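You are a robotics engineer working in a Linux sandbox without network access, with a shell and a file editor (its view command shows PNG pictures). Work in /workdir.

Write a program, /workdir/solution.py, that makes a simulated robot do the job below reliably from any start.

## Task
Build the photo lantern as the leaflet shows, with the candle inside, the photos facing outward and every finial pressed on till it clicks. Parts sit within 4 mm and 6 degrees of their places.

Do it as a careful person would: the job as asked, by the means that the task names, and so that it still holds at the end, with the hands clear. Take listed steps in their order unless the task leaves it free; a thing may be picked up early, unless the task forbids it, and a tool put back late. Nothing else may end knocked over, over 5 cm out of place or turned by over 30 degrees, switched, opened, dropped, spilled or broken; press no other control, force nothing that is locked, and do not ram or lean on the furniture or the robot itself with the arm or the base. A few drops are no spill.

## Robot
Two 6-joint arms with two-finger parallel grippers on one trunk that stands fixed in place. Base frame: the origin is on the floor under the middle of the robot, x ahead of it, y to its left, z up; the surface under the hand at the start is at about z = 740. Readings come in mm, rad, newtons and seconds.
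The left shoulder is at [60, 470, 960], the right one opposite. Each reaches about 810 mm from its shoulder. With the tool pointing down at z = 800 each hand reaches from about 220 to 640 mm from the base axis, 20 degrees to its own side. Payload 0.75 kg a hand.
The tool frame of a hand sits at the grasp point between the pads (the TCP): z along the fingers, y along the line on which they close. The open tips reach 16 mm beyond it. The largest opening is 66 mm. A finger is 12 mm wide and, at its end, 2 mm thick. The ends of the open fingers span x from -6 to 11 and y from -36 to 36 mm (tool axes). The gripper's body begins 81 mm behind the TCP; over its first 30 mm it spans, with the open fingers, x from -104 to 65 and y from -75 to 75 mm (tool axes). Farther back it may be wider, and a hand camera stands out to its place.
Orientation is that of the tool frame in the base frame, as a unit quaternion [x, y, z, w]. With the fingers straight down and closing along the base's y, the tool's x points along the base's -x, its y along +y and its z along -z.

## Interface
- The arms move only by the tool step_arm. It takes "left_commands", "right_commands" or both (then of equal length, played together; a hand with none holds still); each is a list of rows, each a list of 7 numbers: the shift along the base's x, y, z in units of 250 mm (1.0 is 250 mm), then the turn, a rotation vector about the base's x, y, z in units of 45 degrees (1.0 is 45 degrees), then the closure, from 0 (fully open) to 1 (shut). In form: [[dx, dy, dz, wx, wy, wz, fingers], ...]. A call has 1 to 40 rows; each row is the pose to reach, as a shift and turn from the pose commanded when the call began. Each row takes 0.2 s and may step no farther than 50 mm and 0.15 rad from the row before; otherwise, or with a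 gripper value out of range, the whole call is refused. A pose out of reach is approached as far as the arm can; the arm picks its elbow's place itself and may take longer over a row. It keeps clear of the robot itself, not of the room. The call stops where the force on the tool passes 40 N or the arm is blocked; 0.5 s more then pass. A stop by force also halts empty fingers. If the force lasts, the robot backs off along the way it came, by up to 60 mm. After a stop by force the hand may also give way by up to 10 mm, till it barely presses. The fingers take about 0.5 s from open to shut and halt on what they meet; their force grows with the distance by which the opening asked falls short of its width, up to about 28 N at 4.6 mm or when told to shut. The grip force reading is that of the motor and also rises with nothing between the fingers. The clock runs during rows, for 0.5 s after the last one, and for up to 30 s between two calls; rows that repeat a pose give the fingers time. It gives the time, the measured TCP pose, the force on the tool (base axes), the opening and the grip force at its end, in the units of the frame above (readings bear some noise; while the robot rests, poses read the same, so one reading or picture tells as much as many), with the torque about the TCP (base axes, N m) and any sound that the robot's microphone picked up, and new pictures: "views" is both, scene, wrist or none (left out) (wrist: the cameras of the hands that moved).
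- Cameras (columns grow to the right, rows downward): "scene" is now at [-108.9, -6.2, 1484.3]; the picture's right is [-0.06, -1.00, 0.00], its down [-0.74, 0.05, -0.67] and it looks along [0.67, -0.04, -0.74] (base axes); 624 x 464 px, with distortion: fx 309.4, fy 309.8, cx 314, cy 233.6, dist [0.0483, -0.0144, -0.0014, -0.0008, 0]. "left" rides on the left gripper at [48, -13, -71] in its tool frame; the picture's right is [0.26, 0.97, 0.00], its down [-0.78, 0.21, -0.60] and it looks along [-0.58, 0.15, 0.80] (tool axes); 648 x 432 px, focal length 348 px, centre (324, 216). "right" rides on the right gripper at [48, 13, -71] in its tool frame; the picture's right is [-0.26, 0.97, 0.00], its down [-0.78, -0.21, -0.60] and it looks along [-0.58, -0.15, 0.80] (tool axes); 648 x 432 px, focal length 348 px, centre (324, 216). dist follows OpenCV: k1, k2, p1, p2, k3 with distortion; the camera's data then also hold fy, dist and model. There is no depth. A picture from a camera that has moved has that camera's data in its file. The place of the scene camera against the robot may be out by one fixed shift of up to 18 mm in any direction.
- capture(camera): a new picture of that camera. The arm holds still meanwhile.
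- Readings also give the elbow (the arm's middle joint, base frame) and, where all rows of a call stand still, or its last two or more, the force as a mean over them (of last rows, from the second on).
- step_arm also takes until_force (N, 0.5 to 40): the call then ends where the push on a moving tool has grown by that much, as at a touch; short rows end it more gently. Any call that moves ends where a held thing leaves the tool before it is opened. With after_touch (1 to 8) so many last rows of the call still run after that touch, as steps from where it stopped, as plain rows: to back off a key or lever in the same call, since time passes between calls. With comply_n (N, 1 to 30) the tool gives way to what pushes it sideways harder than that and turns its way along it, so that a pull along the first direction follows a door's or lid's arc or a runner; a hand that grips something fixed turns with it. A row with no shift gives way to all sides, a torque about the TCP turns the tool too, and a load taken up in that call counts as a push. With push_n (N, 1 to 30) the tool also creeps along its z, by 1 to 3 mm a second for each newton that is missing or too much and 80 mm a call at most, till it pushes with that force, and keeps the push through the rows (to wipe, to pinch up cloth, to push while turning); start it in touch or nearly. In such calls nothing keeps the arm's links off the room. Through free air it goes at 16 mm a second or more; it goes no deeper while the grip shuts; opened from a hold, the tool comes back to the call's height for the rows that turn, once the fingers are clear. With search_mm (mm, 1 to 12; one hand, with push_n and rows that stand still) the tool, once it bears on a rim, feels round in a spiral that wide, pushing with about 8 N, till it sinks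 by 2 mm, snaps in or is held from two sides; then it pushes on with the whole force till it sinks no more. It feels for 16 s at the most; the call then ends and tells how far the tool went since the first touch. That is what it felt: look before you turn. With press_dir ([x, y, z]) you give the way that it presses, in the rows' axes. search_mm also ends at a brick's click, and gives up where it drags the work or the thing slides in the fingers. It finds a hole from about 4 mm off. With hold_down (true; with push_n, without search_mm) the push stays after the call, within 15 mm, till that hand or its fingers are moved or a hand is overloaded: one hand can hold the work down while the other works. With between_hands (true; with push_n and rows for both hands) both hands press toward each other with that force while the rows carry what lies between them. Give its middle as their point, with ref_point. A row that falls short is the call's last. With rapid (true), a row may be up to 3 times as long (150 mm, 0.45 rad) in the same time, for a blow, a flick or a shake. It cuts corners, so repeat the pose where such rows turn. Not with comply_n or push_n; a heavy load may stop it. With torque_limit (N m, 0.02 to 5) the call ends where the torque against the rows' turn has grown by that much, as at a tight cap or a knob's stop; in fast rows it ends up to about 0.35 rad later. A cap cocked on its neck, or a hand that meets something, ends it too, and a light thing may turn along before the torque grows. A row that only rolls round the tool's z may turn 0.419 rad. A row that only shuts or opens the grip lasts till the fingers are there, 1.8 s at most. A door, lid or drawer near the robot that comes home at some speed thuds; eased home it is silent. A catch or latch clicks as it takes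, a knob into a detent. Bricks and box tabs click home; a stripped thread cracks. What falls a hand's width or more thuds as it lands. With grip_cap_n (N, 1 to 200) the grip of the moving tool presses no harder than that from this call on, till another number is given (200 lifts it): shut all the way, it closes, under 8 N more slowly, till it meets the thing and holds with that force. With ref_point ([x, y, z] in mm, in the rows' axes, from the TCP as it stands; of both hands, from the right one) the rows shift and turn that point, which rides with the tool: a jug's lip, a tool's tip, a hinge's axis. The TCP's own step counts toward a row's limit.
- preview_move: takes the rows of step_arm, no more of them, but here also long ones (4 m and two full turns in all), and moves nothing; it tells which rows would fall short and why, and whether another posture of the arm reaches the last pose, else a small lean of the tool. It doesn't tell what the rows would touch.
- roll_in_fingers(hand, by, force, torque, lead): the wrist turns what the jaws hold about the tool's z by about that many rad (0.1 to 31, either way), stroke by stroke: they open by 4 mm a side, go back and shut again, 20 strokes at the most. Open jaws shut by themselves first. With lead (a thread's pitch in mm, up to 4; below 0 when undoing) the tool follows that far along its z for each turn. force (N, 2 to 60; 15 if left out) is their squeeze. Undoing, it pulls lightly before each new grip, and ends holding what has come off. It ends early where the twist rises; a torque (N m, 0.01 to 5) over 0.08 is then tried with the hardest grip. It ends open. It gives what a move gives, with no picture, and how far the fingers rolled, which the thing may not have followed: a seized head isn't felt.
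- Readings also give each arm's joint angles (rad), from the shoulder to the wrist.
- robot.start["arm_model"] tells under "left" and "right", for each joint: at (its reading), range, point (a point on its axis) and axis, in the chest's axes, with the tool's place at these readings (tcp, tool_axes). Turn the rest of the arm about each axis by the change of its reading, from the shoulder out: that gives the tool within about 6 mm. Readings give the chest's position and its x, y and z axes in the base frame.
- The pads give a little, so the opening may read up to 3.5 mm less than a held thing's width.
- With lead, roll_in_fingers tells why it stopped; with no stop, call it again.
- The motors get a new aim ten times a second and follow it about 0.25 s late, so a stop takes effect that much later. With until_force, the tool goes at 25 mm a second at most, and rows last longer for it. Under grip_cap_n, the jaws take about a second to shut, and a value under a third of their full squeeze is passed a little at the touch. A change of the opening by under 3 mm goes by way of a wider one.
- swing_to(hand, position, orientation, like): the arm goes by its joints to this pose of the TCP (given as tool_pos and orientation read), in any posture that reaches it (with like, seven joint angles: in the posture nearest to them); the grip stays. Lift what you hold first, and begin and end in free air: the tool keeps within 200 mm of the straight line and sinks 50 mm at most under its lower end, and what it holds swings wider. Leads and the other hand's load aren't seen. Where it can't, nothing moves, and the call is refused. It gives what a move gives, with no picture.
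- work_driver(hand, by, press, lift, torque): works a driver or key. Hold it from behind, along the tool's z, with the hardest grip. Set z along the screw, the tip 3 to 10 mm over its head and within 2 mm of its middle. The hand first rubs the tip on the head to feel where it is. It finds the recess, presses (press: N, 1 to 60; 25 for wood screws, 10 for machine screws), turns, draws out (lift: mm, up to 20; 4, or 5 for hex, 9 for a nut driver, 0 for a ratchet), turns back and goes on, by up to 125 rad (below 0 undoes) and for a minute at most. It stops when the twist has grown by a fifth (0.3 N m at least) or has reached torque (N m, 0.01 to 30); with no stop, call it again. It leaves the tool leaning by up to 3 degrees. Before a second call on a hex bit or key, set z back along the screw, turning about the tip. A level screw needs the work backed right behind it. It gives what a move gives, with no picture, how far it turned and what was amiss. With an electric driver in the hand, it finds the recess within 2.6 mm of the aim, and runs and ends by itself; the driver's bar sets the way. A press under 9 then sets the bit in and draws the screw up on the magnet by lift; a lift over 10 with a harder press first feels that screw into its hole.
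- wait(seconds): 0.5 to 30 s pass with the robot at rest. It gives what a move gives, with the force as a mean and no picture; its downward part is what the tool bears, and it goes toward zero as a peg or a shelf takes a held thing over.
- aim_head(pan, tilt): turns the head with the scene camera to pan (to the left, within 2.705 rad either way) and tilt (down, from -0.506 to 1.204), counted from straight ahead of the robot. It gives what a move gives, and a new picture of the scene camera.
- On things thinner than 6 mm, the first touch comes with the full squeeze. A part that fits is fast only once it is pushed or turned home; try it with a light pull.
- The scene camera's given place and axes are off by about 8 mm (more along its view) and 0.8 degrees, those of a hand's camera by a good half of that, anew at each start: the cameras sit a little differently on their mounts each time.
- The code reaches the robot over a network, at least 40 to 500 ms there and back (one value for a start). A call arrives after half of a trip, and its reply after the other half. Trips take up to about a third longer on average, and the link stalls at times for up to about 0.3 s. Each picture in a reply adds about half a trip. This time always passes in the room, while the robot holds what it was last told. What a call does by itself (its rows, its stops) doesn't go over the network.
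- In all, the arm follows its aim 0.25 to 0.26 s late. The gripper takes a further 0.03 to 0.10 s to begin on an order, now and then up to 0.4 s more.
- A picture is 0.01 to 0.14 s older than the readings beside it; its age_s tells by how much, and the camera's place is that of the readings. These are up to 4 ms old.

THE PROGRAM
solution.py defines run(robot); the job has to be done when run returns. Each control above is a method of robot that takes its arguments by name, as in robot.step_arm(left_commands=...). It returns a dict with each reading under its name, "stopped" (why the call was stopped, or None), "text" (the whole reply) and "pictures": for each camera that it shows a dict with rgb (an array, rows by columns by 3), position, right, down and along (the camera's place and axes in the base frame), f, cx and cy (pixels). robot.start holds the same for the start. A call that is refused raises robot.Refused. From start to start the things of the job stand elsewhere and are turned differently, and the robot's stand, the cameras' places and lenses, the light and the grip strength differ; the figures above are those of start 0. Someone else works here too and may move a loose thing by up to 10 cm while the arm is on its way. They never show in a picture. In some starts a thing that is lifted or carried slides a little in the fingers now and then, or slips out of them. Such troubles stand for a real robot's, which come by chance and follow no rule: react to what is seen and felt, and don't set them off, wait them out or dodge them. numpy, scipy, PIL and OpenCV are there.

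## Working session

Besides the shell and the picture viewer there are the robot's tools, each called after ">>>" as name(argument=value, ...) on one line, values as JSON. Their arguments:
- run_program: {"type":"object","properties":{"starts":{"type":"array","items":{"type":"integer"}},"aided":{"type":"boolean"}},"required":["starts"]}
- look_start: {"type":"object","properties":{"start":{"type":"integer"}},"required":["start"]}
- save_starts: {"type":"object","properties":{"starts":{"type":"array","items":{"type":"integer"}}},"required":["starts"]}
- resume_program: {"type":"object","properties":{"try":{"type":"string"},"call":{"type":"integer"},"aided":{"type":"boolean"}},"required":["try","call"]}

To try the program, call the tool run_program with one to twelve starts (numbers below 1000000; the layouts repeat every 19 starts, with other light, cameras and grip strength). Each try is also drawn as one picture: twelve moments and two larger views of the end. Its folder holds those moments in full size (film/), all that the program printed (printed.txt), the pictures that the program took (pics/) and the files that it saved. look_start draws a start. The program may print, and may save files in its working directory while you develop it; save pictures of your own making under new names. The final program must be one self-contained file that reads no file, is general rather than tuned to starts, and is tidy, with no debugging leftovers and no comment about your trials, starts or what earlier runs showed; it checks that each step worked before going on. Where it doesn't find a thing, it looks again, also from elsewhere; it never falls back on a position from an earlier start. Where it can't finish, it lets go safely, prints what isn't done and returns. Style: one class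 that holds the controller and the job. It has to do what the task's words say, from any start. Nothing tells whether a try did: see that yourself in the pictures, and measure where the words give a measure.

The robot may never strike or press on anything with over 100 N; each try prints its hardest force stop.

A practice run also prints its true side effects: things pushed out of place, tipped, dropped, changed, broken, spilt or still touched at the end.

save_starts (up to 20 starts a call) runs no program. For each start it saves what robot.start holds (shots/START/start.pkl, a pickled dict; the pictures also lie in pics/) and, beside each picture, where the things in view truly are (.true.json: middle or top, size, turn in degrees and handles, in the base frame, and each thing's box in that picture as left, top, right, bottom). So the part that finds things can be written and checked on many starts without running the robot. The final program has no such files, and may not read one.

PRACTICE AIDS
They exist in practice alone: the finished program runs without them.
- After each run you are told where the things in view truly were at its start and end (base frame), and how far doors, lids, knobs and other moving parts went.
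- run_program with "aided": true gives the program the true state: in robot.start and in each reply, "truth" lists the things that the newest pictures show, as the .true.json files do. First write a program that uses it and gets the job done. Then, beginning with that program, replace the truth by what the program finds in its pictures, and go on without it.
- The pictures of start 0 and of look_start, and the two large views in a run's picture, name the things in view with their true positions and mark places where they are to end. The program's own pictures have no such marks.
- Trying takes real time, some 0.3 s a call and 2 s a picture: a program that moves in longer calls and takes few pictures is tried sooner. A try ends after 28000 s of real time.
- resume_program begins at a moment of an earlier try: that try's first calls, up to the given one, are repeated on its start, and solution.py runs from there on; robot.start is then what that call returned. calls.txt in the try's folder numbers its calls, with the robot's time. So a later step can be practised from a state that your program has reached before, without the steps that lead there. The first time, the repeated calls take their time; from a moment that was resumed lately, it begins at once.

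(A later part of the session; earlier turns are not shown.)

>>> run_program(starts=[53,54,55,56,57,58,59,60,61,62,63,64], aided=true)

```text
start 53: the program ran to its end; ended at 2247 s after 956 calls; force stops 0; side effects: none; picture: runs/017_start53/film.png
truly, at the start (base frame, mm): lantern base middle [417.0, 92.0, 752.0], turned -173.0 degrees; lantern pillar middle [632.0, 476.0, 813.0], turned -112.0 degrees; lantern pillar middle [616.0, 435.0, 813.0], turned -112.0 degrees; lantern pillar middle [599.0, 394.0, 813.0], turned -112.0 degrees; lantern pillar middle [583.0, 353.0, 813.0], turned -112.0 degrees; lantern pillar middle [567.0, 312.0, 813.0], turned -112.0 degrees; lantern pillar middle [551.0, 271.0, 813.0], turned -112.0 degrees; battery candle middle [334.0, 252.0, 774.0], turned 54.0 degrees; lantern top middle [380.0, 414.0, 753.0], turned -82.0 degrees; blue photo slide middle [440.0, -247.0, 809.0], turned -87.0 degrees; orange photo slide middle [440.0, -157.0, 809.0], turned -87.0 degrees; green photo slide middle [520.0, -333.0, 809.0], turned -87.0 degrees; blue photo slide middle [515.0, -153.0, 809.0], turned -87.0 degrees; orange photo slide middle [445.0, -337.0, 809.0], turned -87.0 degrees; green photo slide middle [519.0, -243.0, 809.0], turned -87.0 degrees; gold finial middle [590.0, 45.0, 752.0], turned 99.0 degrees
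truly, at the end (base frame, mm): lantern base middle [367.0, 16.0, 752.0], turned -170.0 degrees; lantern pillar middle [315.0, 79.0, 813.0], turned -151.0 degrees; lantern pillar middle [286.0, 2.0, 813.0], turned 135.0 degrees; lantern pillar middle [339.0, -61.0, 813.0], turned 172.0 degrees; lantern pillar middle [419.0, -47.0, 813.0], turned 164.0 degrees; lantern top middle [367.0, 17.0, 877.0], turned -110.0 degrees; blue photo slide middle [300.0, 41.0, 821.0], turned -110.0 degrees; orange photo slide middle [421.0, 62.0, 821.0], turned 130.0 degrees; green photo slide middle [379.0, -54.0, 821.0], turned 10.0 degrees; blue photo slide middle [434.0, -9.0, 821.0], turned 70.0 degrees; orange photo slide middle [312.0, -30.0, 821.0], turned -50.0 degrees; green photo slide middle [354.0, 87.0, 821.0], turned -170.0 degrees; gold finial middle [447.0, 31.0, 883.0], turned 83.0 degrees; gold finial middle [419.0, -47.0, 883.0], turned -163.0 degrees; gold finial middle [339.0, -60.0, 883.0], turned -180.0 degrees; gold finial middle [314.0, 79.0, 883.0], turned 109.0 degrees
The lantern is built.
[956/195] end real 1946 s, clock 2247.1

start 54: the program ran to its end; ended at 2159 s after 923 calls; force stops 0; side effects: none; picture: runs/017_start54/film.png
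truly, at the start (base frame, mm): lantern base middle [425.0, 100.0, 752.0], turned -91.0 degrees; lantern pillar middle [594.0, 443.0, 813.0], turned -96.0 degrees; lantern pillar middle [589.0, 400.0, 813.0], turned -96.0 degrees; lantern pillar middle [585.0, 356.0, 813.0], turned -96.0 degrees; lantern pillar middle [580.0, 312.0, 813.0], turned -96.0 degrees; lantern pillar middle [576.0, 268.0, 813.0], turned -96.0 degrees; lantern pillar middle [571.0, 225.0, 813.0], turned -96.0 degrees; battery candle middle [624.0, 79.0, 774.0], turned -88.0 degrees; lantern top middle [394.0, 430.0, 753.0], turned 158.0 degrees; blue photo slide middle [360.0, -197.0, 809.0], turned -89.0 degrees; orange photo slide middle [362.0, -107.0, 809.0], turned -89.0 degrees; green photo slide middle [436.0, -286.0, 809.0], turned -89.0 degrees; blue photo slide middle [437.0, -106.0, 809.0], turned -89.0 degrees; orange photo slide middle [361.0, -287.0, 809.0], turned -89.0 degrees; green photo slide middle [439.0, -196.0, 809.0], turned -89.0 degrees; gold finial middle [636.0, -93.0, 752.0], turned -103.0 degrees
truly, at the end (base frame, mm): lantern base middle [363.0, 67.0, 752.0], turned 10.0 degrees; lantern pillar middle [444.0, 82.0, 812.0], turned -43.0 degrees; lantern pillar middle [391.0, 144.0, 812.0], turned 27.0 degrees; lantern pillar middle [310.0, 130.0, 812.0], turned 24.0 degrees; lantern pillar middle [416.0, 4.0, 812.0], turned 15.0 degrees; lantern pillar middle [282.0, 53.0, 812.0], turned 11.0 degrees; lantern pillar middle [335.0, -10.0, 812.0], turned -4.0 degrees; battery candle middle [362.0, 66.0, 792.0], turned -145.0 degrees; lantern top middle [363.0, 68.0, 877.0], turned -110.0 degrees; blue photo slide middle [376.0, -1.0, 821.0], turned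 10.0 degrees; orange photo slide middle [362.0, -70.0, 808.0], turned -85.0 degrees; green photo slide middle [417.0, 114.0, 821.0], turned 130.0 degrees; blue photo slide middle [351.0, 138.0, 821.0], turned -170.0 degrees; orange photo slide middle [430.0, 43.0, 821.0], turned 70.0 degrees; green photo slide middle [439.0, -196.0, 809.0], turned -89.0 degrees; gold finial middle [636.0, -93.0, 752.0], turned -103.0 degrees
Trouble: the slide 1 did not go into the top's slot
Trouble: the slide 1 did not go into the top's slot
Trouble: the slide 1 did not go into the top's slot
Trouble: the slide 1 did not go into the top's slot
Trouble: the slide 1 did not go into the top's slot
Trouble: the slide 1 did not go into the top's slot
Not done: 2 of the slides, turning the lantern back, 6 of the finials
[923/207] end real 1680 s, clock 2158.9

start 55: the program ran to its end; ended at 2219 s after 946 calls; force stops 0; side effects: none; picture: runs/017_start55/film.png
truly, at the start (base frame, mm): lantern base middle [469.0, 68.0, 752.0], turned 175.0 degrees; lantern pillar middle [514.0, 526.0, 813.0], turned -92.0 degrees; lantern pillar middle [512.0, 482.0, 813.0], turned -92.0 degrees; lantern pillar middle [511.0, 438.0, 813.0], turned -92.0 degrees; lantern pillar middle [510.0, 394.0, 813.0], turned -92.0 degrees; lantern pillar middle [509.0, 350.0, 813.0], turned -92.0 degrees; lantern pillar middle [507.0, 306.0, 813.0], turned -92.0 degrees; battery candle middle [315.0, 49.0, 774.0], turned 158.0 degrees; lantern top middle [348.0, 346.0, 753.0], turned 76.0 degrees; blue photo slide middle [376.0, -236.0, 809.0], turned -85.0 degrees; orange photo slide middle [373.0, -146.0, 809.0], turned -85.0 degrees; green photo slide middle [459.0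, -319.0, 809.0], turned -85.0 degrees; blue photo slide middle [448.0, -139.0, 809.0], turned -85.0 degrees; orange photo slide middle [384.0, -325.0, 809.0], turned -85.0 degrees; green photo slide middle [455.0, -229.0, 809.0], turned -85.0 degrees; gold finial middle [311.0, -219.0, 752.0], turned 135.0 degrees
truly, at the end (base frame, mm): lantern base middle [343.0, 32.0, 752.0], turned -50.0 degrees; lantern pillar middle [262.0, 17.0, 812.0], turned -32.0 degrees; lantern pillar middle [290.0, 94.0, 812.0], turned -50.0 degrees; lantern pillar middle [370.0, 109.0, 812.0], turned 49.0 degrees; lantern pillar middle [423.0, 47.0, 812.0], turned 46.0 degrees; lantern pillar middle [396.0, -31.0, 812.0], turned 55.0 degrees; lantern pillar middle [315.0, -45.0, 812.0], turned 22.0 degrees; battery candle middle [343.0, 31.0, 792.0], turned -65.0 degrees; lantern top middle [343.0, 33.0, 876.0], turned -170.0 degrees; blue photo slide middle [410.0, 9.0, 821.0], turned 70.0 degrees; orange photo slide middle [373.0, -146.0, 809.0], turned -85.0 degrees; green photo slide middle [330.0, 103.0, 821.0], turned -170.0 degrees; blue photo slide middle [490.0, -77.0, 754.0], turned 9.0 degrees; orange photo slide middle [396.0, 78.0, 821.0], turned 130.0 degrees; green photo slide middle [455.0, -229.0, 809.0], turned -85.0 degrees; gold finial middle [311.0, -219.0, 752.0], turned 135.0 degrees
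Trouble: the candle is not where it was
Trouble: the slide 4 did not go into the top's slot
Trouble: the slide 4 did not go into the top's slot
Trouble: the slide 4 did not go into the top's slot
Trouble: the slide 4 did not go into the top's slot
Trouble: the slide 4 did not go into the top's slot
Trouble: the slide 4 did not go into the top's slot
Not done: 3 of the slides, turning the lantern back, 6 of the finials
[946/208] end real 1746 s, clock 2218.6

start 56: the program ran to its end; ended at 2734 s after 1060 calls; force stops 0; side effects: none; picture: runs/017_start56/film.png
truly, at the start (base frame, mm): lantern base middle [472.0, 83.0, 752.0], turned -165.0 degrees; lantern pillar middle [567.0, 455.0, 813.0], turned -86.0 degrees; lantern pillar middle [570.0, 411.0, 813.0], turned -86.0 degrees; lantern pillar middle [573.0, 367.0, 813.0], turned -86.0 degrees; lantern pillar middle [576.0, 323.0, 813.0], turned -86.0 degrees; lantern pillar middle [579.0, 279.0, 813.0], turned -86.0 degrees; lantern pillar middle [582.0, 235.0, 813.0], turned -86.0 degrees; battery candle middle [356.0, 276.0, 774.0], turned -109.0 degrees; lantern top middle [363.0, 459.0, 753.0], turned -42.0 degrees; blue photo slide middle [374.0, -195.0, 809.0], turned -106.0 degrees; orange photo slide middle [403.0, -109.0, 809.0], turned -106.0 degrees; green photo slide middle [422.0, -302.0, 809.0], turned -106.0 degrees; blue photo slide middle [475.0, -130.0, 809.0], turned -106.0 degrees; orange photo slide middle [350.0, -281.0, 809.0], turned -106.0 degrees; green photo slide middle [450.0, -216.0, 809.0], turned -106.0 degrees; gold finial middle [445.0, 245.0, 752.0], turned 43.0 degrees
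truly, at the end (base frame, mm): lantern base middle [345.0, 55.0, 752.0], turned 12.0 degrees; lantern pillar middle [290.0, 115.0, 812.0], turned 63.0 degrees; lantern pillar middle [370.0, 133.0, 812.0], turned 47.0 degrees; lantern pillar middle [265.0, 37.0, 812.0], turned 78.0 degrees; lantern pillar middle [425.0, 72.0, 812.0], turned 64.0 degrees; lantern pillar middle [320.0, -24.0, 812.0], turned 102.0 degrees; lantern pillar middle [400.0, -6.0, 812.0], turned 53.0 degrees; battery candle middle [346.0, 55.0, 792.0], turned 84.0 degrees; lantern top middle [345.0, 55.0, 876.0], turned 72.0 degrees; blue photo slide middle [419.0, 30.0, 821.0], turned 72.0 degrees; orange photo slide middle [403.0, -110.0, 809.0], turned -106.0 degrees; green photo slide middle [330.0, 125.0, 821.0], turned -168.0 degrees; blue photo slide middle [491.0, -66.0, 789.0], turned 74.0 degrees; orange photo slide middle [397.0, 102.0, 821.0], turned 132.0 degrees; green photo slide middle [451.0, -217.0, 809.0], turned -106.0 degrees; gold finial middle [445.0, 245.0, 752.0], turned 43.0 degrees
Trouble: the slide 4 did not go into the top's slot
Trouble: the slide 4 did not go into the top's slot
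Trouble: the slide 4 did not go into the top's slot
Trouble: the slide 4 did not go into the top's slot
Trouble: the slide 4 did not go into the top's slot
Trouble: the slide 4 did not go into the top's slot
Not done: 3 of the slides, turning the lantern back, 6 of the finials
[1060/191] end real 2127 s, clock 2733.4

start 57: the program ran to its end; ended at 2204 s after 896 calls; force stops 0; side effects: none; picture: runs/017_start57/film.png
truly, at the start (base frame, mm): lantern base middle [532.0, -58.0, 752.0], turned 34.0 degrees; lantern pillar middle [536.0, 367.0, 813.0], turned -91.0 degrees; lantern pillar middle [535.0, 323.0, 813.0], turned -91.0 degrees; lantern pillar middle [535.0, 279.0, 813.0], turned -91.0 degrees; lantern pillar middle [534.0, 235.0, 813.0], turned -91.0 degrees; lantern pillar middle [533.0, 191.0, 813.0], turned -91.0 degrees; lantern pillar middle [532.0, 147.0, 813.0], turned -91.0 degrees; battery candle middle [322.0, -192.0, 774.0], turned 43.0 degrees; lantern top middle [376.0, 290.0, 753.0], turned -101.0 degrees; blue photo slide middle [502.0, -346.0, 809.0], turned -99.0 degrees; orange photo slide middle [520.0, -257.0, 809.0], turned -99.0 degrees; green photo slide middle [562.0, -446.0, 809.0], turned -99.0 degrees; blue photo slide middle [594.0, -269.0, 809.0], turned -99.0 degrees; orange photo slide middle [488.0, -434.0, 809.0], turned -99.0 degrees; green photo slide middle [580.0, -358.0, 809.0], turned -99.0 degrees; gold finial middle [312.0, -328.0, 752.0], turned -51.0 degrees
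truly, at the end (base frame, mm): lantern base middle [376.0, 15.0, 752.0], turned 44.0 degrees; lantern pillar middle [396.0, -65.0, 813.0], turned -110.0 degrees; lantern pillar middle [455.0, -7.0, 813.0], turned -95.0 degrees; lantern pillar middle [317.0, -42.0, 813.0], turned -102.0 degrees; lantern pillar middle [434.0, 71.0, 813.0], turned -102.0 degrees; lantern pillar middle [297.0, 37.0, 812.0], turned -94.0 degrees; lantern pillar middle [356.0, 94.0, 812.0], turned -109.0 degrees; lantern top middle [376.0, 15.0, 877.0], turned -136.0 degrees; blue photo slide middle [307.0, -3.0, 821.0], turned -76.0 degrees; orange photo slide middle [396.0, 84.0, 821.0], turned 164.0 degrees; green photo slide middle [426.0, -36.0, 821.0], turned 44.0 degrees; blue photo slide middle [445.0, 32.0, 821.0], turned 104.0 degrees; orange photo slide middle [356.0, -54.0, 821.0], turned -15.0 degrees; green photo slide middle [326.0, 66.0, 821.0], turned -136.0 degrees; gold finial middle [297.0, 37.0, 882.0], turned -159.0 degrees; gold finial middle [317.0, -42.0, 883.0], turned 17.0 degrees
Trouble: the base is not where it was
Trouble: the right arm was stopped on its way (right hand out of reach, approached as far as the arm can)
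The lantern is built.
[896/182] end real 1768 s, clock 2203.5

start 58: the program ran to its end; ended at 2024 s after 905 calls; force stops 0; side effects: none; picture: runs/017_start58/film.png
truly, at the start (base frame, mm): lantern base middle [536.0, 90.0, 752.0], turned -16.0 degrees; lantern pillar middle [543.0, 488.0, 813.0], turned -69.0 degrees; lantern pillar middle [559.0, 447.0, 813.0], turned -69.0 degrees; lantern pillar middle [575.0, 406.0, 813.0], turned -69.0 degrees; lantern pillar middle [591.0, 365.0, 813.0], turned -69.0 degrees; lantern pillar middle [607.0, 324.0, 813.0], turned -69.0 degrees; lantern pillar middle [623.0, 283.0, 813.0], turned -69.0 degrees; battery candle middle [465.0, 274.0, 774.0], turned 50.0 degrees; lantern top middle [397.0, 496.0, 753.0], turned -84.0 degrees; blue photo slide middle [481.0, -208.0, 809.0], turned -93.0 degrees; orange photo slide middle [490.0, -118.0, 809.0], turned -93.0 degrees; green photo slide middle [551.0, -302.0, 809.0], turned -93.0 degrees; blue photo slide middle [565.0, -122.0, 809.0], turned -93.0 degrees; orange photo slide middle [476.0, -298.0, 809.0], turned -93.0 degrees; green photo slide middle [560.0, -212.0, 809.0], turned -93.0 degrees; gold finial middle [301.0, -199.0, 752.0], turned -55.0 degrees
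truly, at the end (base frame, mm): lantern base middle [366.0, 16.0, 752.0], turned 127.0 degrees; lantern pillar middle [397.0, 91.0, 812.0], turned 29.0 degrees; lantern pillar middle [316.0, 81.0, 812.0], turned 37.0 degrees; lantern pillar middle [447.0, 26.0, 812.0], turned 42.0 degrees; lantern pillar middle [284.0, 5.0, 812.0], turned 50.0 degrees; lantern pillar middle [416.0, -49.0, 812.0], turned 50.0 degrees; lantern pillar middle [334.0, -60.0, 812.0], turned 65.0 degrees; battery candle middle [367.0, 15.0, 792.0], turned -120.0 degrees; lantern top middle [366.0, 16.0, 876.0], turned 7.0 degrees; blue photo slide middle [431.0, -11.0, 821.0], turned 67.0 degrees; orange photo slide middle [490.0, -118.0, 809.0], turned -93.0 degrees; green photo slide middle [357.0, 87.0, 821.0], turned -173.0 degrees; blue photo slide middle [567.0, -55.0, 789.0], turned 87.0 degrees; orange photo slide middle [422.0, 60.0, 821.0], turned 127.0 degrees; green photo slide middle [560.0, -212.0, 809.0], turned -93.0 degrees; gold finial middle [301.0, -199.0, 752.0], turned -55.0 degrees
Trouble: the slide 4 did not go into the top's slot
Trouble: the slide 4 did not go into the top's slot
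Trouble: the slide 4 did not go into the top's slot
Trouble: the slide 4 did not go into the top's slot
Trouble: the slide 4 did not go into the top's slot
Trouble: the slide 4 did not go into the top's slot
Not done: 3 of the slides, turning the lantern back, 6 of the finials
[905/201] end real 1581 s, clock 2023.5

start 59: the program ran to its end; ended at 2250 s after 984 calls; force stops 0; side effects: none; picture: runs/017_start59/film.png
truly, at the start (base frame, mm): lantern base middle [518.0, 11.0, 752.0], turned 0.0 degrees; lantern pillar middle [515.0, 426.0, 813.0], turned -97.0 degrees; lantern pillar middle [509.0, 382.0, 813.0], turned -97.0 degrees; lantern pillar middle [503.0, 339.0, 813.0], turned -97.0 degrees; lantern pillar middle [497.0, 295.0, 813.0], turned -97.0 degrees; lantern pillar middle [492.0, 251.0, 813.0], turned -97.0 degrees; lantern pillar middle [486.0, 208.0, 813.0], turned -97.0 degrees; battery candle middle [592.0, 309.0, 774.0], turned -75.0 degrees; lantern top middle [329.0, 273.0, 753.0], turned 0.0 degrees; blue photo slide middle [391.0, -237.0, 809.0], turned -88.0 degrees; orange photo slide middle [391.0, -147.0, 809.0], turned -88.0 degrees; green photo slide middle [469.0, -324.0, 809.0], turned -88.0 degrees; blue photo slide middle [466.0, -144.0, 809.0], turned -88.0 degrees; orange photo slide middle [394.0, -327.0, 809.0], turned -88.0 degrees; green photo slide middle [470.0, -234.0, 809.0], turned -88.0 degrees; gold finial middle [355.0, -68.0, 752.0], turned 177.0 degrees
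truly, at the end (base frame, mm): lantern base middle [343.0, 29.0, 752.0], turned -171.0 degrees; lantern pillar middle [290.0, 92.0, 812.0], turned 69.0 degrees; lantern pillar middle [372.0, 106.0, 812.0], turned 74.0 degrees; lantern pillar middle [276.0, -50.0, 765.0], turned 111.0 degrees; lantern pillar middle [424.0, 43.0, 812.0], turned 73.0 degrees; lantern pillar middle [314.0, -48.0, 812.0], turned 112.0 degrees; lantern pillar middle [395.0, -34.0, 812.0], turned 81.0 degrees; battery candle middle [345.0, 30.0, 792.0], turned 99.0 degrees; lantern top middle [331.0, 15.0, 887.0], turned -155.0 degrees; blue photo slide middle [398.0, 7.0, 827.0], turned 85.0 degrees; orange photo slide middle [391.0, -147.0, 809.0], turned -88.0 degrees; green photo slide middle [293.0, 78.0, 835.0], turned -156.0 degrees; blue photo slide middle [544.0, -146.0, 755.0], turned -88.0 degrees; orange photo slide middle [367.0, 73.0, 828.0], turned 144.0 degrees; green photo slide middle [470.0, -234.0, 809.0], turned -88.0 degrees; gold finial middle [472.0, 536.0, 752.0], turned 43.0 degrees
Trouble: the slide 4 did not go into the top's slot
Trouble: the slide 4 did not go into the top's slot
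Trouble: the slide 4 did not go into the top's slot
Trouble: the slide 4 did not go into the top's slot
Trouble: the slide 4 did not go into the top's slot
Trouble: the top is not where it was
Not done: 3 of the slides, turning the lantern back, 6 of the finials
[984/194] end real 1989 s, clock 2249.8

start 60: the program ran to its end; ended at 2171 s after 959 calls; force stops 0; side effects: none; picture: runs/017_start60/film.png
truly, at the start (base frame, mm): lantern base middle [442.0, -51.0, 752.0], turned -2.0 degrees; lantern pillar middle [567.0, 303.0, 813.0], turned -90.0 degrees; lantern pillar middle [567.0, 259.0, 813.0], turned -90.0 degrees; lantern pillar middle [567.0, 215.0, 813.0], turned -90.0 degrees; lantern pillar middle [567.0, 171.0, 813.0], turned -90.0 degrees; lantern pillar middle [567.0, 127.0, 813.0], turned -90.0 degrees; lantern pillar middle [567.0, 83.0, 813.0], turned -90.0 degrees; battery candle middle [368.0, 95.0, 774.0], turned -29.0 degrees; lantern top middle [362.0, 345.0, 753.0], turned 147.0 degrees; blue photo slide middle [391.0, -299.0, 809.0], turned -99.0 degrees; orange photo slide middle [409.0, -211.0, 809.0], turned -99.0 degrees; green photo slide middle [451.0, -400.0, 809.0], turned -99.0 degrees; blue photo slide middle [483.0, -223.0, 809.0], turned -99.0 degrees; orange photo slide middle [377.0, -388.0, 809.0], turned -99.0 degrees; green photo slide middle [469.0, -312.0, 809.0], turned -99.0 degrees; gold finial middle [512.0, 153.0, 752.0], turned 98.0 degrees
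truly, at the end (base frame, mm): lantern base middle [358.0, -1.0, 752.0], turned 70.0 degrees; lantern pillar middle [438.0, 13.0, 812.0], turned -40.0 degrees; lantern pillar middle [386.0, 76.0, 812.0], turned -10.0 degrees; lantern pillar middle [410.0, -64.0, 812.0], turned -41.0 degrees; lantern pillar middle [305.0, 61.0, 812.0], turned -20.0 degrees; lantern pillar middle [330.0, -78.0, 812.0], turned -32.0 degrees; lantern pillar middle [277.0, -16.0, 812.0], turned -56.0 degrees; battery candle middle [357.0, -2.0, 792.0], turned 128.0 degrees; lantern top middle [358.0, -1.0, 876.0], turned -170.0 degrees; blue photo slide middle [370.0, -70.0, 821.0], turned 10.0 degrees; orange photo slide middle [418.0, -146.0, 790.0], turned 81.0 degrees; green photo slide middle [411.0, 45.0, 821.0], turned 130.0 degrees; blue photo slide middle [346.0, 69.0, 821.0], turned -170.0 degrees; orange photo slide middle [425.0, -25.0, 821.0], turned 69.0 degrees; green photo slide middle [469.0, -312.0, 809.0], turned -99.0 degrees; gold finial middle [512.0, 153.0, 752.0], turned 98.0 degrees
Trouble: the slide 3 is not where it was
Trouble: the slide 1 did not go into the top's slot
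Trouble: the slide 1 did not go into the top's slot
Trouble: the slide 1 did not go into the top's slot
Trouble: the slide 1 did not go into the top's slot
Trouble: the slide 1 did not go into the top's slot
Trouble: the slide 1 did not go into the top's slot
Not done: 2 of the slides, turning the lantern back, 6 of the finials
[959/209] end real 1769 s, clock 2171.0

start 61: the program ran to its end; ended at 1835 s after 743 calls; force stops 0; side effects: none; picture: runs/017_start61/film.png
truly, at the start (base frame, mm): lantern base middle [435.0, 55.0, 752.0], turned 12.0 degrees; lantern pillar middle [515.0, 421.0, 813.0], turned -93.0 degrees; lantern pillar middle [513.0, 377.0, 813.0], turned -93.0 degrees; lantern pillar middle [510.0, 334.0, 813.0], turned -93.0 degrees; lantern pillar middle [508.0, 290.0, 813.0], turned -93.0 degrees; lantern pillar middle [505.0, 246.0, 813.0], turned -93.0 degrees; lantern pillar middle [503.0, 202.0, 813.0], turned -93.0 degrees; battery candle middle [592.0, 211.0, 774.0], turned 69.0 degrees; lantern top middle [325.0, 428.0, 753.0], turned -115.0 degrees; blue photo slide middle [384.0, -285.0, 809.0], turned -87.0 degrees; orange photo slide middle [383.0, -195.0, 809.0], turned -87.0 degrees; green photo slide middle [464.0, -371.0, 809.0], turned -87.0 degrees; blue photo slide middle [458.0, -191.0, 809.0], turned -87.0 degrees; orange photo slide middle [389.0, -375.0, 809.0], turned -87.0 degrees; green photo slide middle [463.0, -281.0, 809.0], turned -87.0 degrees; gold finial middle [593.0, -163.0, 752.0], turned 80.0 degrees
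truly, at the end (base frame, mm): lantern base middle [350.0, 27.0, 752.0], turned 11.0 degrees; lantern pillar middle [403.0, -36.0, 812.0], turned -104.0 degrees; lantern pillar middle [323.0, -50.0, 812.0], turned -78.0 degrees; lantern pillar middle [269.0, 12.0, 813.0], turned -91.0 degrees; lantern pillar middle [296.0, 89.0, 813.0], turned -126.0 degrees; lantern top middle [350.0, 27.0, 877.0], turned -169.0 degrees; blue photo slide middle [283.0, 50.0, 821.0], turned -109.0 degrees; orange photo slide middle [404.0, 74.0, 821.0], turned 131.0 degrees; green photo slide middle [363.0, -43.0, 821.0], turned 11.0 degrees; blue photo slide middle [417.0, 4.0, 821.0], turned 71.0 degrees; orange photo slide middle [296.0, -20.0, 821.0], turned -49.0 degrees; green photo slide middle [337.0, 97.0, 821.0], turned -169.0 degrees; gold finial middle [430.0, 42.0, 882.0], turned 139.0 degrees; gold finial middle [378.0, 104.0, 883.0], turned 82.0 degrees; gold finial middle [295.0, 89.0, 883.0], turned 31.0 degrees; gold finial middle [323.0, -50.0, 882.0], turned -28.0 degrees
The lantern is built.
[743/162] end real 1421 s, clock 1834.4

start 62: the program ran to its end; ended at 1050 s after 472 calls; force stops 0; side effects: none; picture: runs/017_start62/film.png
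truly, at the start (base frame, mm): lantern base middle [513.0, 171.0, 752.0], turned 177.0 degrees; lantern pillar middle [590.0, 537.0, 813.0], turned -89.0 degrees; lantern pillar middle [590.0, 493.0, 813.0], turned -89.0 degrees; lantern pillar middle [591.0, 449.0, 813.0], turned -89.0 degrees; lantern pillar middle [592.0, 405.0, 813.0], turned -89.0 degrees; lantern pillar middle [592.0, 361.0, 813.0], turned -89.0 degrees; lantern pillar middle [593.0, 317.0, 813.0], turned -89.0 degrees; battery candle middle [685.0, 292.0, 774.0], turned -97.0 degrees; lantern top middle [442.0, 547.0, 753.0], turned 100.0 degrees; blue photo slide middle [507.0, -137.0, 809.0], turned -97.0 degrees; orange photo slide middle [522.0, -48.0, 809.0], turned -97.0 degrees; green photo slide middle [570.0, -235.0, 809.0], turned -97.0 degrees; blue photo slide middle [596.0, -57.0, 809.0], turned -97.0 degrees; orange photo slide middle [495.0, -226.0, 809.0], turned -97.0 degrees; green photo slide middle [585.0, -147.0, 809.0], turned -97.0 degrees; gold finial middle [654.0, -218.0, 752.0], turned 29.0 degrees
truly, at the end (base frame, mm): lantern base middle [406.0, 78.0, 752.0], turned 5.0 degrees; lantern pillar middle [440.0, 153.0, 812.0], turned 32.0 degrees; lantern pillar middle [358.0, 145.0, 812.0], turned -20.0 degrees; lantern pillar middle [324.0, 71.0, 812.0], turned 84.0 degrees; lantern pillar middle [371.0, 4.0, 812.0], turned 121.0 degrees; lantern pillar middle [452.0, 11.0, 812.0], turned 47.0 degrees; lantern top middle [406.0, 78.0, 877.0], turned -175.0 degrees; blue photo slide middle [470.0, 49.0, 821.0], turned 65.0 degrees; orange photo slide middle [522.0, -48.0, 809.0], turned -97.0 degrees; green photo slide middle [399.0, 149.0, 821.0], turned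 -175.0 degrees; blue photo slide middle [596.0, -57.0, 809.0], turned -97.0 degrees; orange photo slide middle [464.0, 120.0, 821.0], turned 124.0 degrees; green photo slide middle [585.0, -147.0, 809.0], turned -97.0 degrees; gold finial middle [654.0, -218.0, 752.0], turned 29.0 degrees; gold finial middle [567.0, -314.0, 752.0], turned -99.0 degrees; gold finial middle [420.0, -78.0, 752.0], turned -20.0 degrees
Trouble: the next part can't be brought to its place
Trouble: the next part can't be brought to its place
Trouble: the next part can't be brought to its place
Trouble: the next part can't be brought to its place
Trouble: the next part can't be brought to its place
Trouble: the next part can't be brought to its place
Not done: 3 of the slides, turning the lantern back, 6 of the finials
[472/103] end real 818 s, clock 1049.9

start 63: the program ran to its end; ended at 1816 s after 865 calls; force stops 0; side effects: none; picture: runs/017_start63/film.png
truly, at the start (base frame, mm): lantern base middle [505.0, 38.0, 752.0], turned -119.0 degrees; lantern pillar middle [558.0, 452.0, 813.0], turned -94.0 degrees; lantern pillar middle [555.0, 408.0, 813.0], turned -94.0 degrees; lantern pillar middle [553.0, 364.0, 813.0], turned -94.0 degrees; lantern pillar middle [550.0, 320.0, 813.0], turned -94.0 degrees; lantern pillar middle [547.0, 276.0, 813.0], turned -94.0 degrees; lantern pillar middle [544.0, 232.0, 813.0], turned -94.0 degrees; battery candle middle [315.0, 216.0, 774.0], turned 97.0 degrees; lantern top middle [408.0, 422.0, 753.0], turned 89.0 degrees; blue photo slide middle [418.0, -257.0, 809.0], turned -89.0 degrees; orange photo slide middle [420.0, -167.0, 809.0], turned -89.0 degrees; green photo slide middle [495.0, -345.0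, 809.0], turned -89.0 degrees; blue photo slide middle [495.0, -165.0, 809.0], turned -89.0 degrees; orange photo slide middle [420.0, -347.0, 809.0], turned -89.0 degrees; green photo slide middle [497.0, -255.0, 809.0], turned -89.0 degrees; gold finial middle [319.0, 68.0, 752.0], turned 167.0 degrees
truly, at the end (base frame, mm): lantern base middle [350.0, 18.0, 752.0], turned -113.0 degrees; lantern pillar middle [399.0, -48.0, 813.0], turned -109.0 degrees; lantern pillar middle [318.0, -58.0, 812.0], turned -101.0 degrees; lantern pillar middle [432.0, 27.0, 812.0], turned -95.0 degrees; lantern pillar middle [268.0, 8.0, 812.0], turned -93.0 degrees; lantern pillar middle [300.0, 83.0, 812.0], turned -108.0 degrees; lantern top middle [349.0, 18.0, 877.0], turned 67.0 degrees; blue photo slide middle [284.0, 46.0, 821.0], turned -113.0 degrees; orange photo slide middle [406.0, 60.0, 821.0], turned 127.0 degrees; green photo slide middle [358.0, -53.0, 821.0], turned 7.0 degrees; blue photo slide middle [415.0, -11.0, 821.0], turned 67.0 degrees; orange photo slide middle [292.0, -25.0, 821.0], turned -53.0 degrees; green photo slide middle [341.0, 89.0, 821.0], turned -173.0 degrees; gold finial middle [300.0, 84.0, 882.0], turned 160.0 degrees; gold finial middle [318.0, -58.0, 882.0], turned -71.0 degrees; gold finial middle [399.0, -48.0, 883.0], turned 125.0 degrees
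The lantern is built.
[865/176] end real 1475 s, clock 1816.2

start 64: the program ran to its end; ended at 1838 s after 758 calls; force stops 0; side effects: none; picture: runs/017_start64/film.png
truly, at the start (base frame, mm): lantern base middle [522.0, -64.0, 752.0], turned 176.0 degrees; lantern pillar middle [546.0, 343.0, 813.0], turned -88.0 degrees; lantern pillar middle [547.0, 299.0, 813.0], turned -88.0 degrees; lantern pillar middle [548.0, 255.0, 813.0], turned -88.0 degrees; lantern pillar middle [549.0, 211.0, 813.0], turned -88.0 degrees; lantern pillar middle [551.0, 167.0, 813.0], turned -88.0 degrees; lantern pillar middle [552.0, 123.0, 813.0], turned -88.0 degrees; battery candle middle [302.0, -115.0, 774.0], turned 160.0 degrees; lantern top middle [365.0, 277.0, 753.0], turned 166.0 degrees; blue photo slide middle [437.0, -345.0, 809.0], turned -90.0 degrees; orange photo slide middle [442.0, -255.0, 809.0], turned -90.0 degrees; green photo slide middle [512.0, -435.0, 809.0], turned -90.0 degrees; blue photo slide middle [517.0, -255.0, 809.0], turned -90.0 degrees; orange photo slide middle [437.0, -435.0, 809.0], turned -90.0 degrees; green photo slide middle [517.0, -345.0, 809.0], turned -90.0 degrees; gold finial middle [380.0, -552.0, 752.0], turned 133.0 degrees
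truly, at the end (base frame, mm): lantern base middle [338.0, -14.0, 752.0], turned 125.0 degrees; lantern pillar middle [303.0, -88.0, 812.0], turned -156.0 degrees; lantern pillar middle [384.0, -81.0, 812.0], turned -145.0 degrees; lantern pillar middle [256.0, -21.0, 812.0], turned -131.0 degrees; lantern pillar middle [419.0, -7.0, 812.0], turned -93.0 degrees; lantern pillar middle [291.0, 54.0, 812.0], turned -128.0 degrees; lantern pillar middle [372.0, 60.0, 812.0], turned -145.0 degrees; battery candle middle [338.0, -13.0, 792.0], turned 143.0 degrees; lantern top middle [315.0, -528.0, 824.0], turned 5.0 degrees; blue photo slide middle [349.0, 107.0, 755.0], turned -69.0 degrees; orange photo slide middle [317.0, -527.0, 752.0], turned 36.0 degrees; green photo slide middle [235.0, -517.0, 829.0], turned -103.0 degrees; blue photo slide middle [241.0, -549.0, 765.0], turned 5.0 degrees; orange photo slide middle [270.0, -471.0, 859.0], turned -143.0 degrees; green photo slide middle [339.0, -466.0, 780.0], turned 63.0 degrees; gold finial middle [380.0, -552.0, 752.0], turned 133.0 degrees
Trouble: the top is not where it was
Trouble: the top is not where it was
Trouble: the top is not where it was
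Trouble: the top is not where it was
Trouble: the top is not where it was
Trouble: the top is not where it was
Not done: 2 of the slides, turning the lantern back, 6 of the finials
[758/159] end real 1466 s, clock 1837.8
```

```bash
cd /workdir; cat tmp/sh.py; cat tmp/rp.py; grep -n "STEP\|TROUBLE" runs/017_start58/trace.txt | sed -n 8,30p | cut -c1-160
```

```text
import sys,re
# sh.py RUN_startNN first_call last_call [regex to drop]
run,a,b=sys.argv[1],int(sys.argv[2]),int(sys.argv[3]); drop=sys.argv[4] if len(sys.argv)>4 else 'fit pale|align|set_fingers|plan |take_hold|find . base 6 -> True'
for l in open(f'/workdir/runs/{run}/trace.txt'):
    m=re.match(r'\[(\d+)/',l)
    if m and a<=int(m[1])<=b and not re.search(drop,l):
        l=re.sub(r'(land|descend) (left|right) \[[^]]*\] (\[[^]]*\] [\d.]+|[\d.]+)',r'\1',l); l=re.sub(r' F \[.*','',l); l=re.sub(r'(\d\.\d)\d{3,}',r'\1',l); l=re.sub(r' +',' ',l)
        print(l.rstrip()[:170])
# replay helpers: exec this; gives S (namespace of current solution+trace), Run(name)
import pickle,glob,sys,io,os,json,time
os.chdir('/workdir/tmp')
src=''.join(open(f).read() for f in sorted(glob.glob('/workdir/src/*.py')))
exec(src)
tr=open('/workdir/dev/trace.py').read()
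exec(tr[tr.index('def _consts'):tr.index('def _state')])
_ld=open('/workdir/tmp/load.py').read()
exec(_ld[_ld.index('def draw'):_ld.index('RUNS=')]); exec(_ld[_ld.index('def crop'):])
os.chdir('/workdir')
np.set_printoptions(linewidth=220,suppress=True,precision=2)
def gd(x): return x*np.r_[1,1,1,[1/DEG]*3]
def reading(o,h):
    T=shift(o[h+'_tool_pos']); T[:3,:3]=Rotation.from_quat(o[h+'_orientation']).as_matrix(); return T
class Run:
    def __init__(s,name):
        s.name=name; s.d=pickle.load(open(f'/workdir/runs/{name}/rec.pkl','rb')); s.rec=s.d['rec']
        fs=sorted((f for f in glob.glob(f'/workdir/runs/{name}/pics/*.png')),key=lambda f:int(os.path.basename(f).split('_')[0]))
        s.files=[f for f in fs if not os.path.basename(f).startswith('000_')]
        s.caps=[i for i,r in enumerate(s.rec) if r['name']=='capture']
    def picture(s,i):
        r=s.rec[i]; cam=r['k']['camera']; f=s.files[r['pic']-1]; assert cam in f,(f,cam)
        return dict(r['cams'][cam],rgb=cv2.imread(f)[...,::-1].copy())
    def builder(s,i=None,state=None):
        b=LanternBuilder.__new__(LanternBuilder); vars(b).update(_U(io.BytesIO(state or s.rec[i]['state'])).load())
        b.robot=SimpleNamespace(capture=lambda camera:dict(pictures={camera:s.picture(i)})); return b
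    def view(s,i):
        b=s.builder(i); arm=b.left if s.rec[i]['k']['camera']=='left' else b.right
        return b,arm,b.snap(arm)
def runs(n): return [Run(os.path.basename(f)) for f in sorted(glob.glob(f'/workdir/runs/{n}_*')) if os.path.exists(f+'/rec.pkl')]
430:[242/59] STEP set_pillar clock 584.1 real 377
477:[268/64] STEP set_candle clock 640.0 real 421
525:[293/69] STEP set_top clock 688.2 real 455
565:[315/73] STEP set_slide clock 731.0 real 488
638:[359/81] STEP set_slide clock 828.5 real 582
678:[382/84] STEP set_slide clock 872.6 real 629
755:[428/92] STEP set_slide clock 980.9 real 724
830:[473/100] STEP set_slide clock 1084.0 real 825
874:[501/103] STEP set_slide clock 1141.3 real 891
1013:[578/121] TROUBLE RuntimeError("the slide 4 did not go into the top's slot") ['set_slide', 'thread_slide']
1014:[578/121] STEP recover clock 1303.9 real 1032
1019:[583/122] STEP set_slide clock 1316.1 real 1045
1132:[641/137] TROUBLE RuntimeError("the slide 4 did not go into the top's slot") ['set_slide', 'thread_slide']
1133:[641/137] STEP recover clock 1439.8 real 1149
1138:[646/138] STEP set_slide clock 1452.0 real 1158
1251:[707/153] TROUBLE RuntimeError("the slide 4 did not go into the top's slot") ['set_slide', 'thread_slide']
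1252:[707/153] STEP recover clock 1582.4 real 1253
1257:[712/154] STEP set_slide clock 1594.7 real 1265
1369:[771/169] TROUBLE RuntimeError("the slide 4 did not go into the top's slot") ['set_slide', 'thread_slide']
1370:[771/169] STEP recover clock 1721.0 real 1355
1375:[776/170] STEP set_slide clock 1733.2 real 1365
1490:[834/185] TROUBLE RuntimeError("the slide 4 did not go into the top's slot") ['set_slide', 'thread_slide']
1491:[834/185] STEP recover clock 1856.4 real 1453
```

View /workdir/runs/017_start58/film.png

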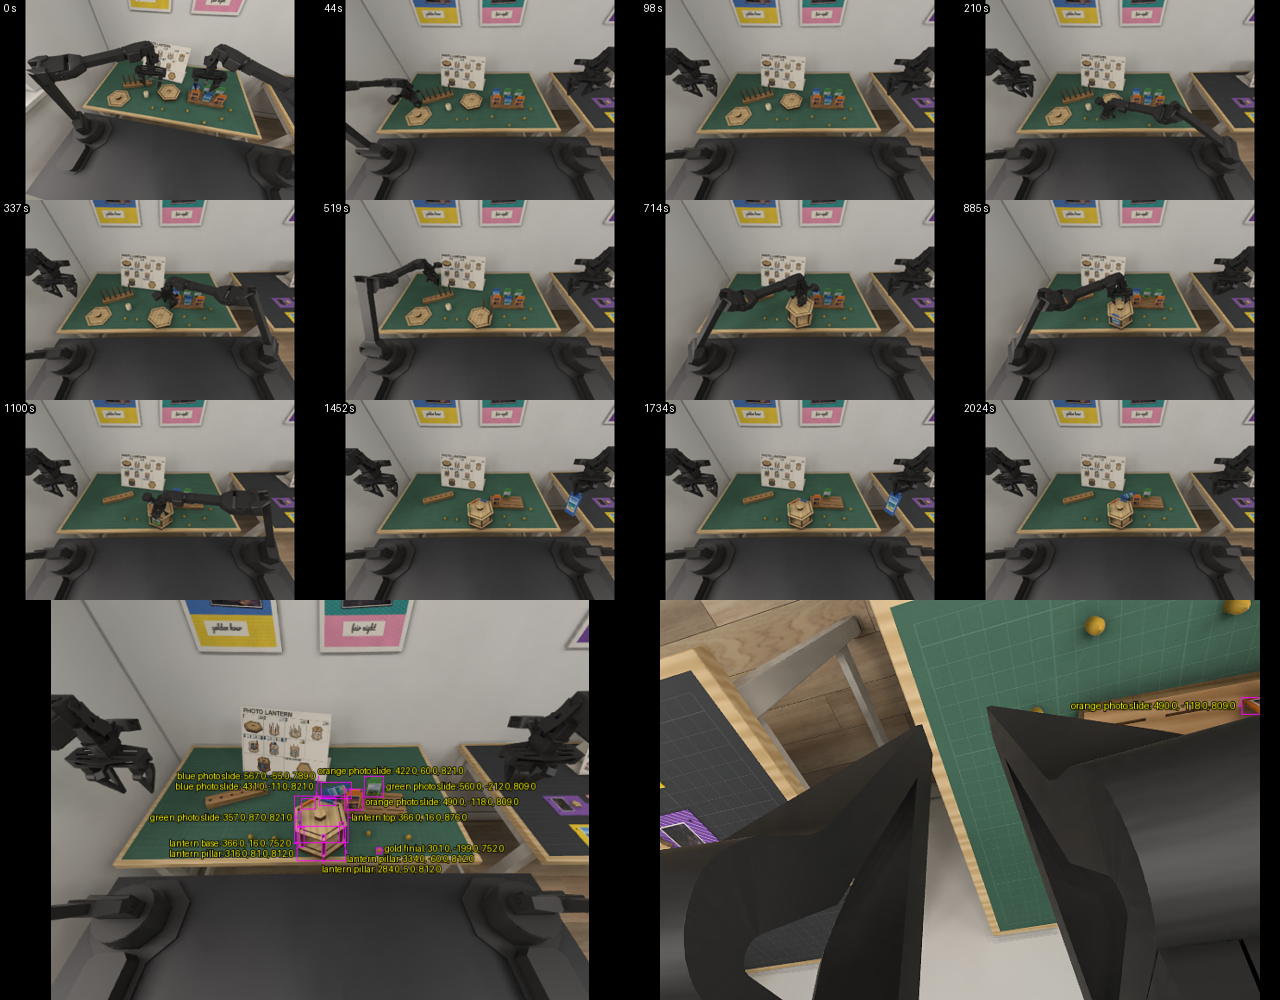

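```bash
cd /workdir && python3 tmp/sh.py 017_start58 501 560 'align|set_fingers|take_hold' | head -110
```

```text
[501/103] fit pale share 0.94 n 47 [ 0.7 0.5 -1. 0.1 0.1 -0.2] at [367. 14.9 863.5]
[501/103] fit pale share 0.94 n 48 [ 0.6 0.5 -1. 0.1 0.1 -0.2] at [367. 14.9 863.5]
[501/103] find . top 6 -> True
[501/103] fit green share 0.75 n 69 [ 0. 0. 1.5 -0.4 0. 0.8] at [301.8 43.4 757.4]
[501/103] inspect right slide 6 -> True [ 0. 0. 1.5 -0.4 0. 0.8] 1.4
[501/103] STEP set_slide clock 1141.3 real 891
[501/103] set_slide
[501/103] turn_lantern 3.2
[502/103] travel right [ 300. -470. 1080.] -> [ 0.7 -1.2 0.4 0.2 0.2 -0.2]
[504/103] travel left [368.4 13.1 930.5] -> [ 1.4 -1.5 0.9 -0.1 0. 0.4]
[505/104] fit pale share 0.86 n 118 [ 0.5 -0. -0.2 -0.1 0.1 -0. ] at [367.4 15.1 864.3]
[505/104] fit pale share 0.86 n 117 [ 0.5 -0. -0.2 -0.1 0.1 -0. ] at [367.4 15.1 864.3]
[505/104] find . top 10 -> True
[506/104] glide left [368.9 13.1 890.3] 14 -> [ 0.4 -0.2 1.1 -0.3 -0. -0.1]
[510/104] press 2.5 [-3.7 -3.4 -1.3 -0.2 -0.2 -1.1]
[510/104] glide left [362.7 10.8 889.4] 16 [-0. -0. -2.5] -> [-3.7 -3.4 -1.3 -0.2 -0.2 -1.1]
[513/104] glide left [366.3 14.4 935.8] 14 -> [-0.5 0.4 -0. -0.1 -0.1 -0.1]
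[514/105] fit pale share 0.94 n 132 [ 0.4 0.6 -0.2 -0.2 0.1 1.3] at [367.9 16.1 864.3]
[514/105] fit pale share 0.94 n 127 [ 0.4 0.6 -0.2 -0.2 0.2 1.3] at [367.9 16.1 864.3]
[514/105] find . top 12 -> True
[514/105] plan . slide 4 . [302.1 43.3 756.8] . 125.7 -> ('right', np.float64(1.16), 'tilt 18', array([ 0.5, 1. , 0.7, 0.3, 1.3, -1.1]), array([ 1.1, 0.6, 1.3, 0. , 1. , 
[514/105] pick slide 4 . 35
[516/105] travel left [ 300. 470. 1080.] -> [-0.3 0.6 -0.1 0. -0.1 0.1]
[518/105] travel right [ 565. -119.7 908.7] -> [-0.3 0.7 -1.2 0.2 0.3 0.4]
[519/106] fit blue share 0.81 n 78 [ 1.5 -1.6 -0.7 -0.1 -1.1 0.3] at [ 570.4 -123.4 745.3]
[519/106] find . slide 4 10 -> True
[520/106] glide right [ 568.1 -121. 868. ] 14 -> [ 0.4 -0.2 -0.1 0.1 -0.2 -0.2]
[523/106] glide right [ 567.1 -120.8 903.9] 10 [0. 0. 0.] -> [ 0.2 0.9 2. -0.2 0.2 0.3]
[523/106] take_post [ 61.5 -35.5 16.8]
[525/106] travel left [194. 191. 951.7] -> [-0.7 -0.8 -0.3 0.1 -0.1 -0.5]
[525/106] thread_slide right
[526/106] travel right [ 254. -9.1 1016.1] -> [ 2.1 -0.7 7. 0.2 -0.2 0.1]
[527/107] fit blue share 0.66 n 65 [ 1.9 5.2 0.8 2.2 -0.7 -0.3] at [252.7 -5.4 886.5]
[527/107] fit blue share 0.69 n 68 [ 0.3 1. 0.1 1.1 -0.3 -0.2] at [253.1 -4.9 886.4]
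[527/107] see_held right . -> True
[527/107] fit pale share 0.93 n 90 [-0. 0.1 -0.7 0.1 0. -0. ] at [367.5 15.8 863.8]
[527/107] fit pale share 0.93 n 93 [-0. 0.1 -0.7 0.1 0. -0. ] at [367.5 15.8 863.8]
[527/107] find . top 6 -> True
[528/107] glide right [ 299.1 37.6 1003.2] 14 -> [-0.2 0.3 -2. -0.1 -0. -0.3]
[529/108] fit pale share 0.96 n 52 [ 0.2 -0.4 -0.6 0.1 0.1 0. ] at [367.6 15.6 863.9]
[529/108] fit pale share 0.96 n 51 [ 0.2 -0.4 -0.6 0. 0.1 0. ] at [367.6 15.6 863.9]
[529/108] find . top 6 -> True
[530/109] fit pale share 0.94 n 131 [-0.6 -0.2 0.7 -0.2 0.1 -0. ] at [367. 15.4 864.6]
[530/109] fit blue share 0.90 n 132 [-3.2 -6. -0.1 -2.6 1.6 -0.3] at [299.8 39.9 882.6]
[530/109] watch top 882.6 -> [ 3.9 -0.9 126.3 -0.4 2.1 -0.1]
[531/109] land -> [ 0.9 -1.5 5. ] miss [ 0.9 -1.5 2.5]
[532/109] land -> [-0.8 0.2 4.4] miss [-0.8 0.2 1.9]
[533/109] descend -> [ 0.9 0.3 -1.2] q3 1.09
[534/109] descend -> [ 3.1 -0.4 -2.4] q3 1.08
[534/109] feel_for right [ 70.9 1.5 105.7] [290.6 16.3 869.9] . . 4 2 3 -> True
[536/109] glide right [ 302.9 42.7 1011.2] 8 [0. 0. 0.] -> [-0.5 -0.3 2.9 0.1 0.1 -0. ]
[537/109] travel right [ 260.6 -26.2 1015.3] -> [-1.3 -1.2 6.6 0.4 -0. 0.2]
[538/110] fit blue share 0.71 n 68 [ 1.7 0.1 -0.3 -0.5 -0.5 0.2] at [262.8 -27.5 885.5]
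[538/110] fit blue share 0.67 n 66 [ 1.1 -1.6 0.8 -0.2 -0.6 0.3] at [263.2 -26.8 885.3]
[538/110] see_held right . -> True
[538/110] fit pale share 0.91 n 106 [-0. -0. -0.9 0.1 0.1 0. ] at [367.5 15.7 863.6]
[538/110] fit pale share 0.91 n 108 [-0. -0. -0.9 0.1 0.1 0. ] at [367.5 15.7 863.6]
[538/110] find . top 6 -> True
[539/110] glide right [ 298.5 36.5 1003. ] 14 -> [ 1.3 1.2 -2.7 -0.3 0.2 -0.5]
[540/111] fit pale share 0.94 n 49 [ 0.1 -0.2 -0.9 0. 0. 0. ] at [367.4 15.6 863.6]
[540/111] fit pale share 0.94 n 49 [ 0.1 -0.2 -0.8 0. 0.1 0. ] at [367.4 15.6 863.7]
[540/111] find . top 6 -> True
[541/112] fit pale share 0.92 n 126 [-0.5 -0.3 0.9 -0.3 0.1 -0.1] at [366.9 15.3 864.5]
[541/112] fit blue share 0.31 n 46 [-0.8 -1.8 -0.2 0. -0.1 0.1] at [301.1 43.4 883. ]
[541/112] watch top 883.1 -> [ -1.8 -0.9 127.2 0.1 5.3 0.5]
[542/112] land -> [0.8 0.2 5.3] miss [0.8 0.2 2.8]
[543/112] descend -> [ 1.9 0. -3.3] q3 1.20
[543/112] feel_for right [ 70.3 -0.2 106.1] [290.5 16.2 869.7] . . 4 2 3 -> True
[545/112] glide right [ 298.9 37.4 1010.8] 8 [0. 0. 0.] -> [-0. -0.5 -0.7 -0.2 -0.1 -0.1]
[546/112] travel right [ 259.3 -26.8 1015.6] -> [-0.9 0.1 1.3 0.2 -0.3 0.2]
[547/113] fit blue share 0.67 n 64 [-0.6 -2.2 -0.3 -1.3 0.5 0.2] at [259.3 -30.3 890.9]
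[547/113] fit blue share 0.68 n 65 [ 0.9 -0.5 0.6 0.5 -0.6 0.2] at [260.5 -29.1 890.5]
[547/113] see_held right . -> True
[547/113] fit pale share 0.90 n 110 [ 0.2 0. -0.8 0.1 0.1 0.1] at [367.5 15.7 863.7]
[547/113] fit pale share 0.91 n 110 [ 0.2 0. -0.8 0.1 0.1 0.1] at [367.5 15.7 863.7]
[547/113] find . top 6 -> True
[548/113] glide right [ 297.9 35.5 1003.7] 14 -> [ 0.8 -0.5 -1.6 -0.1 0.1 -0.3]
[549/114] fit pale share 0.98 n 51 [-0.3 0.4 -0.8 0. 0. 0. ] at [367.1 16.3 863.7]
[549/114] fit pale share 0.98 n 51 [-0.3 0.4 -0.8 0.1 0. 0. ] at [367.1 16.3 863.7]
[549/114] find . top 6 -> True
[550/115] fit pale share 0.85 n 117 [-0.4 -0.9 0.7 -0.3 0.2 -0.1] at [366.7 15.4 864.5]
[550/115] fit blue share 0.32 n 47 [-1.1 -2.3 -0.5 -0.1 -0. -0.1] at [301.2 44.1 881.5]
[550/115] watch top 882.0 -> [ -2.6 -0.4 126. 0.1 5.1 0.3]
[551/115] land -> [ 2.4 -0.6 4.9] miss [ 2.4 -0.6 2.4]
[552/115] land -> [-1.2 0.1 2.4] miss [-1.2 0.1 -0.1]
[553/115] descend -> [-1.2 0.3 -4.3] q3 1.23
[553/115] feel_for right [ 71. -1.3 106.1] [290.2 16.9 869.7] . . 4 2 3 -> True
[555/115] glide right [ 298.1 38.8 1010.6] 8 [0. 0. 0.] -> [-0.1 -1.3 0.6 -0.1 -0.1 0.1]
[556/115] travel right [ 250.9 -13. 1016.3] -> [-0.4 -1.1 2.3 0.2 -0.1 0.1]
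[557/116] fit blue share 0.77 n 75 [ 3. 2.1 -1. 0.6 -1.1 -0.1] at [254.9 -10.1 889.2]
[557/116] fit blue share 0.76 n 78 [ 2.4 -0.4 -0.2 -0.6 -0.9 0.8] at [257. -6.1 888.3]
[557/116] see_held right . -> True
[557/116] fit pale share 0.91 n 85 [ 0.6 -0.4 -1.1 0.1 -0. 0.2] at [367.7 16. 863.4]
[557/116] fit pale share 0.91 n 83 [ 0.7 -0.4 -1.1 0.1 -0. 0.2] at [367.7 16. 863.4]
[557/116] find . top 6 -> True
[558/116] glide right [ 297.6 34.7 1004.4] 14 -> [ 0.5 0. -1.9 0. 0.3 -0.1]
[559/117] fit pale share 0.94 n 51 [-0.2 -0.3 -0.8 0.1 0. -0. ] at [367.6 15.9 863.7]
[559/117] fit pale share 0.94 n 51 [-0.2 -0.3 -0.7 0.1 0. -0. ] at [367.6 15.9 863.8]
[559/117] find . top 6 -> True
[560/118] fit pale share 0.81 n 112 [-0.7 -0.2 0.7 -0.2 0.2 -0. ] at [366.9 15.7 864.5]
[560/118] fit blue share 0.22 n 32 [-0.1 -0.3 -0.1 -0.4 0.2 -0. ] at [303.2 45.5 882. ]
[560/118] watch top 882.1 -> [ -2.8 0.2 126. 0.3 5.1 0.2]
```

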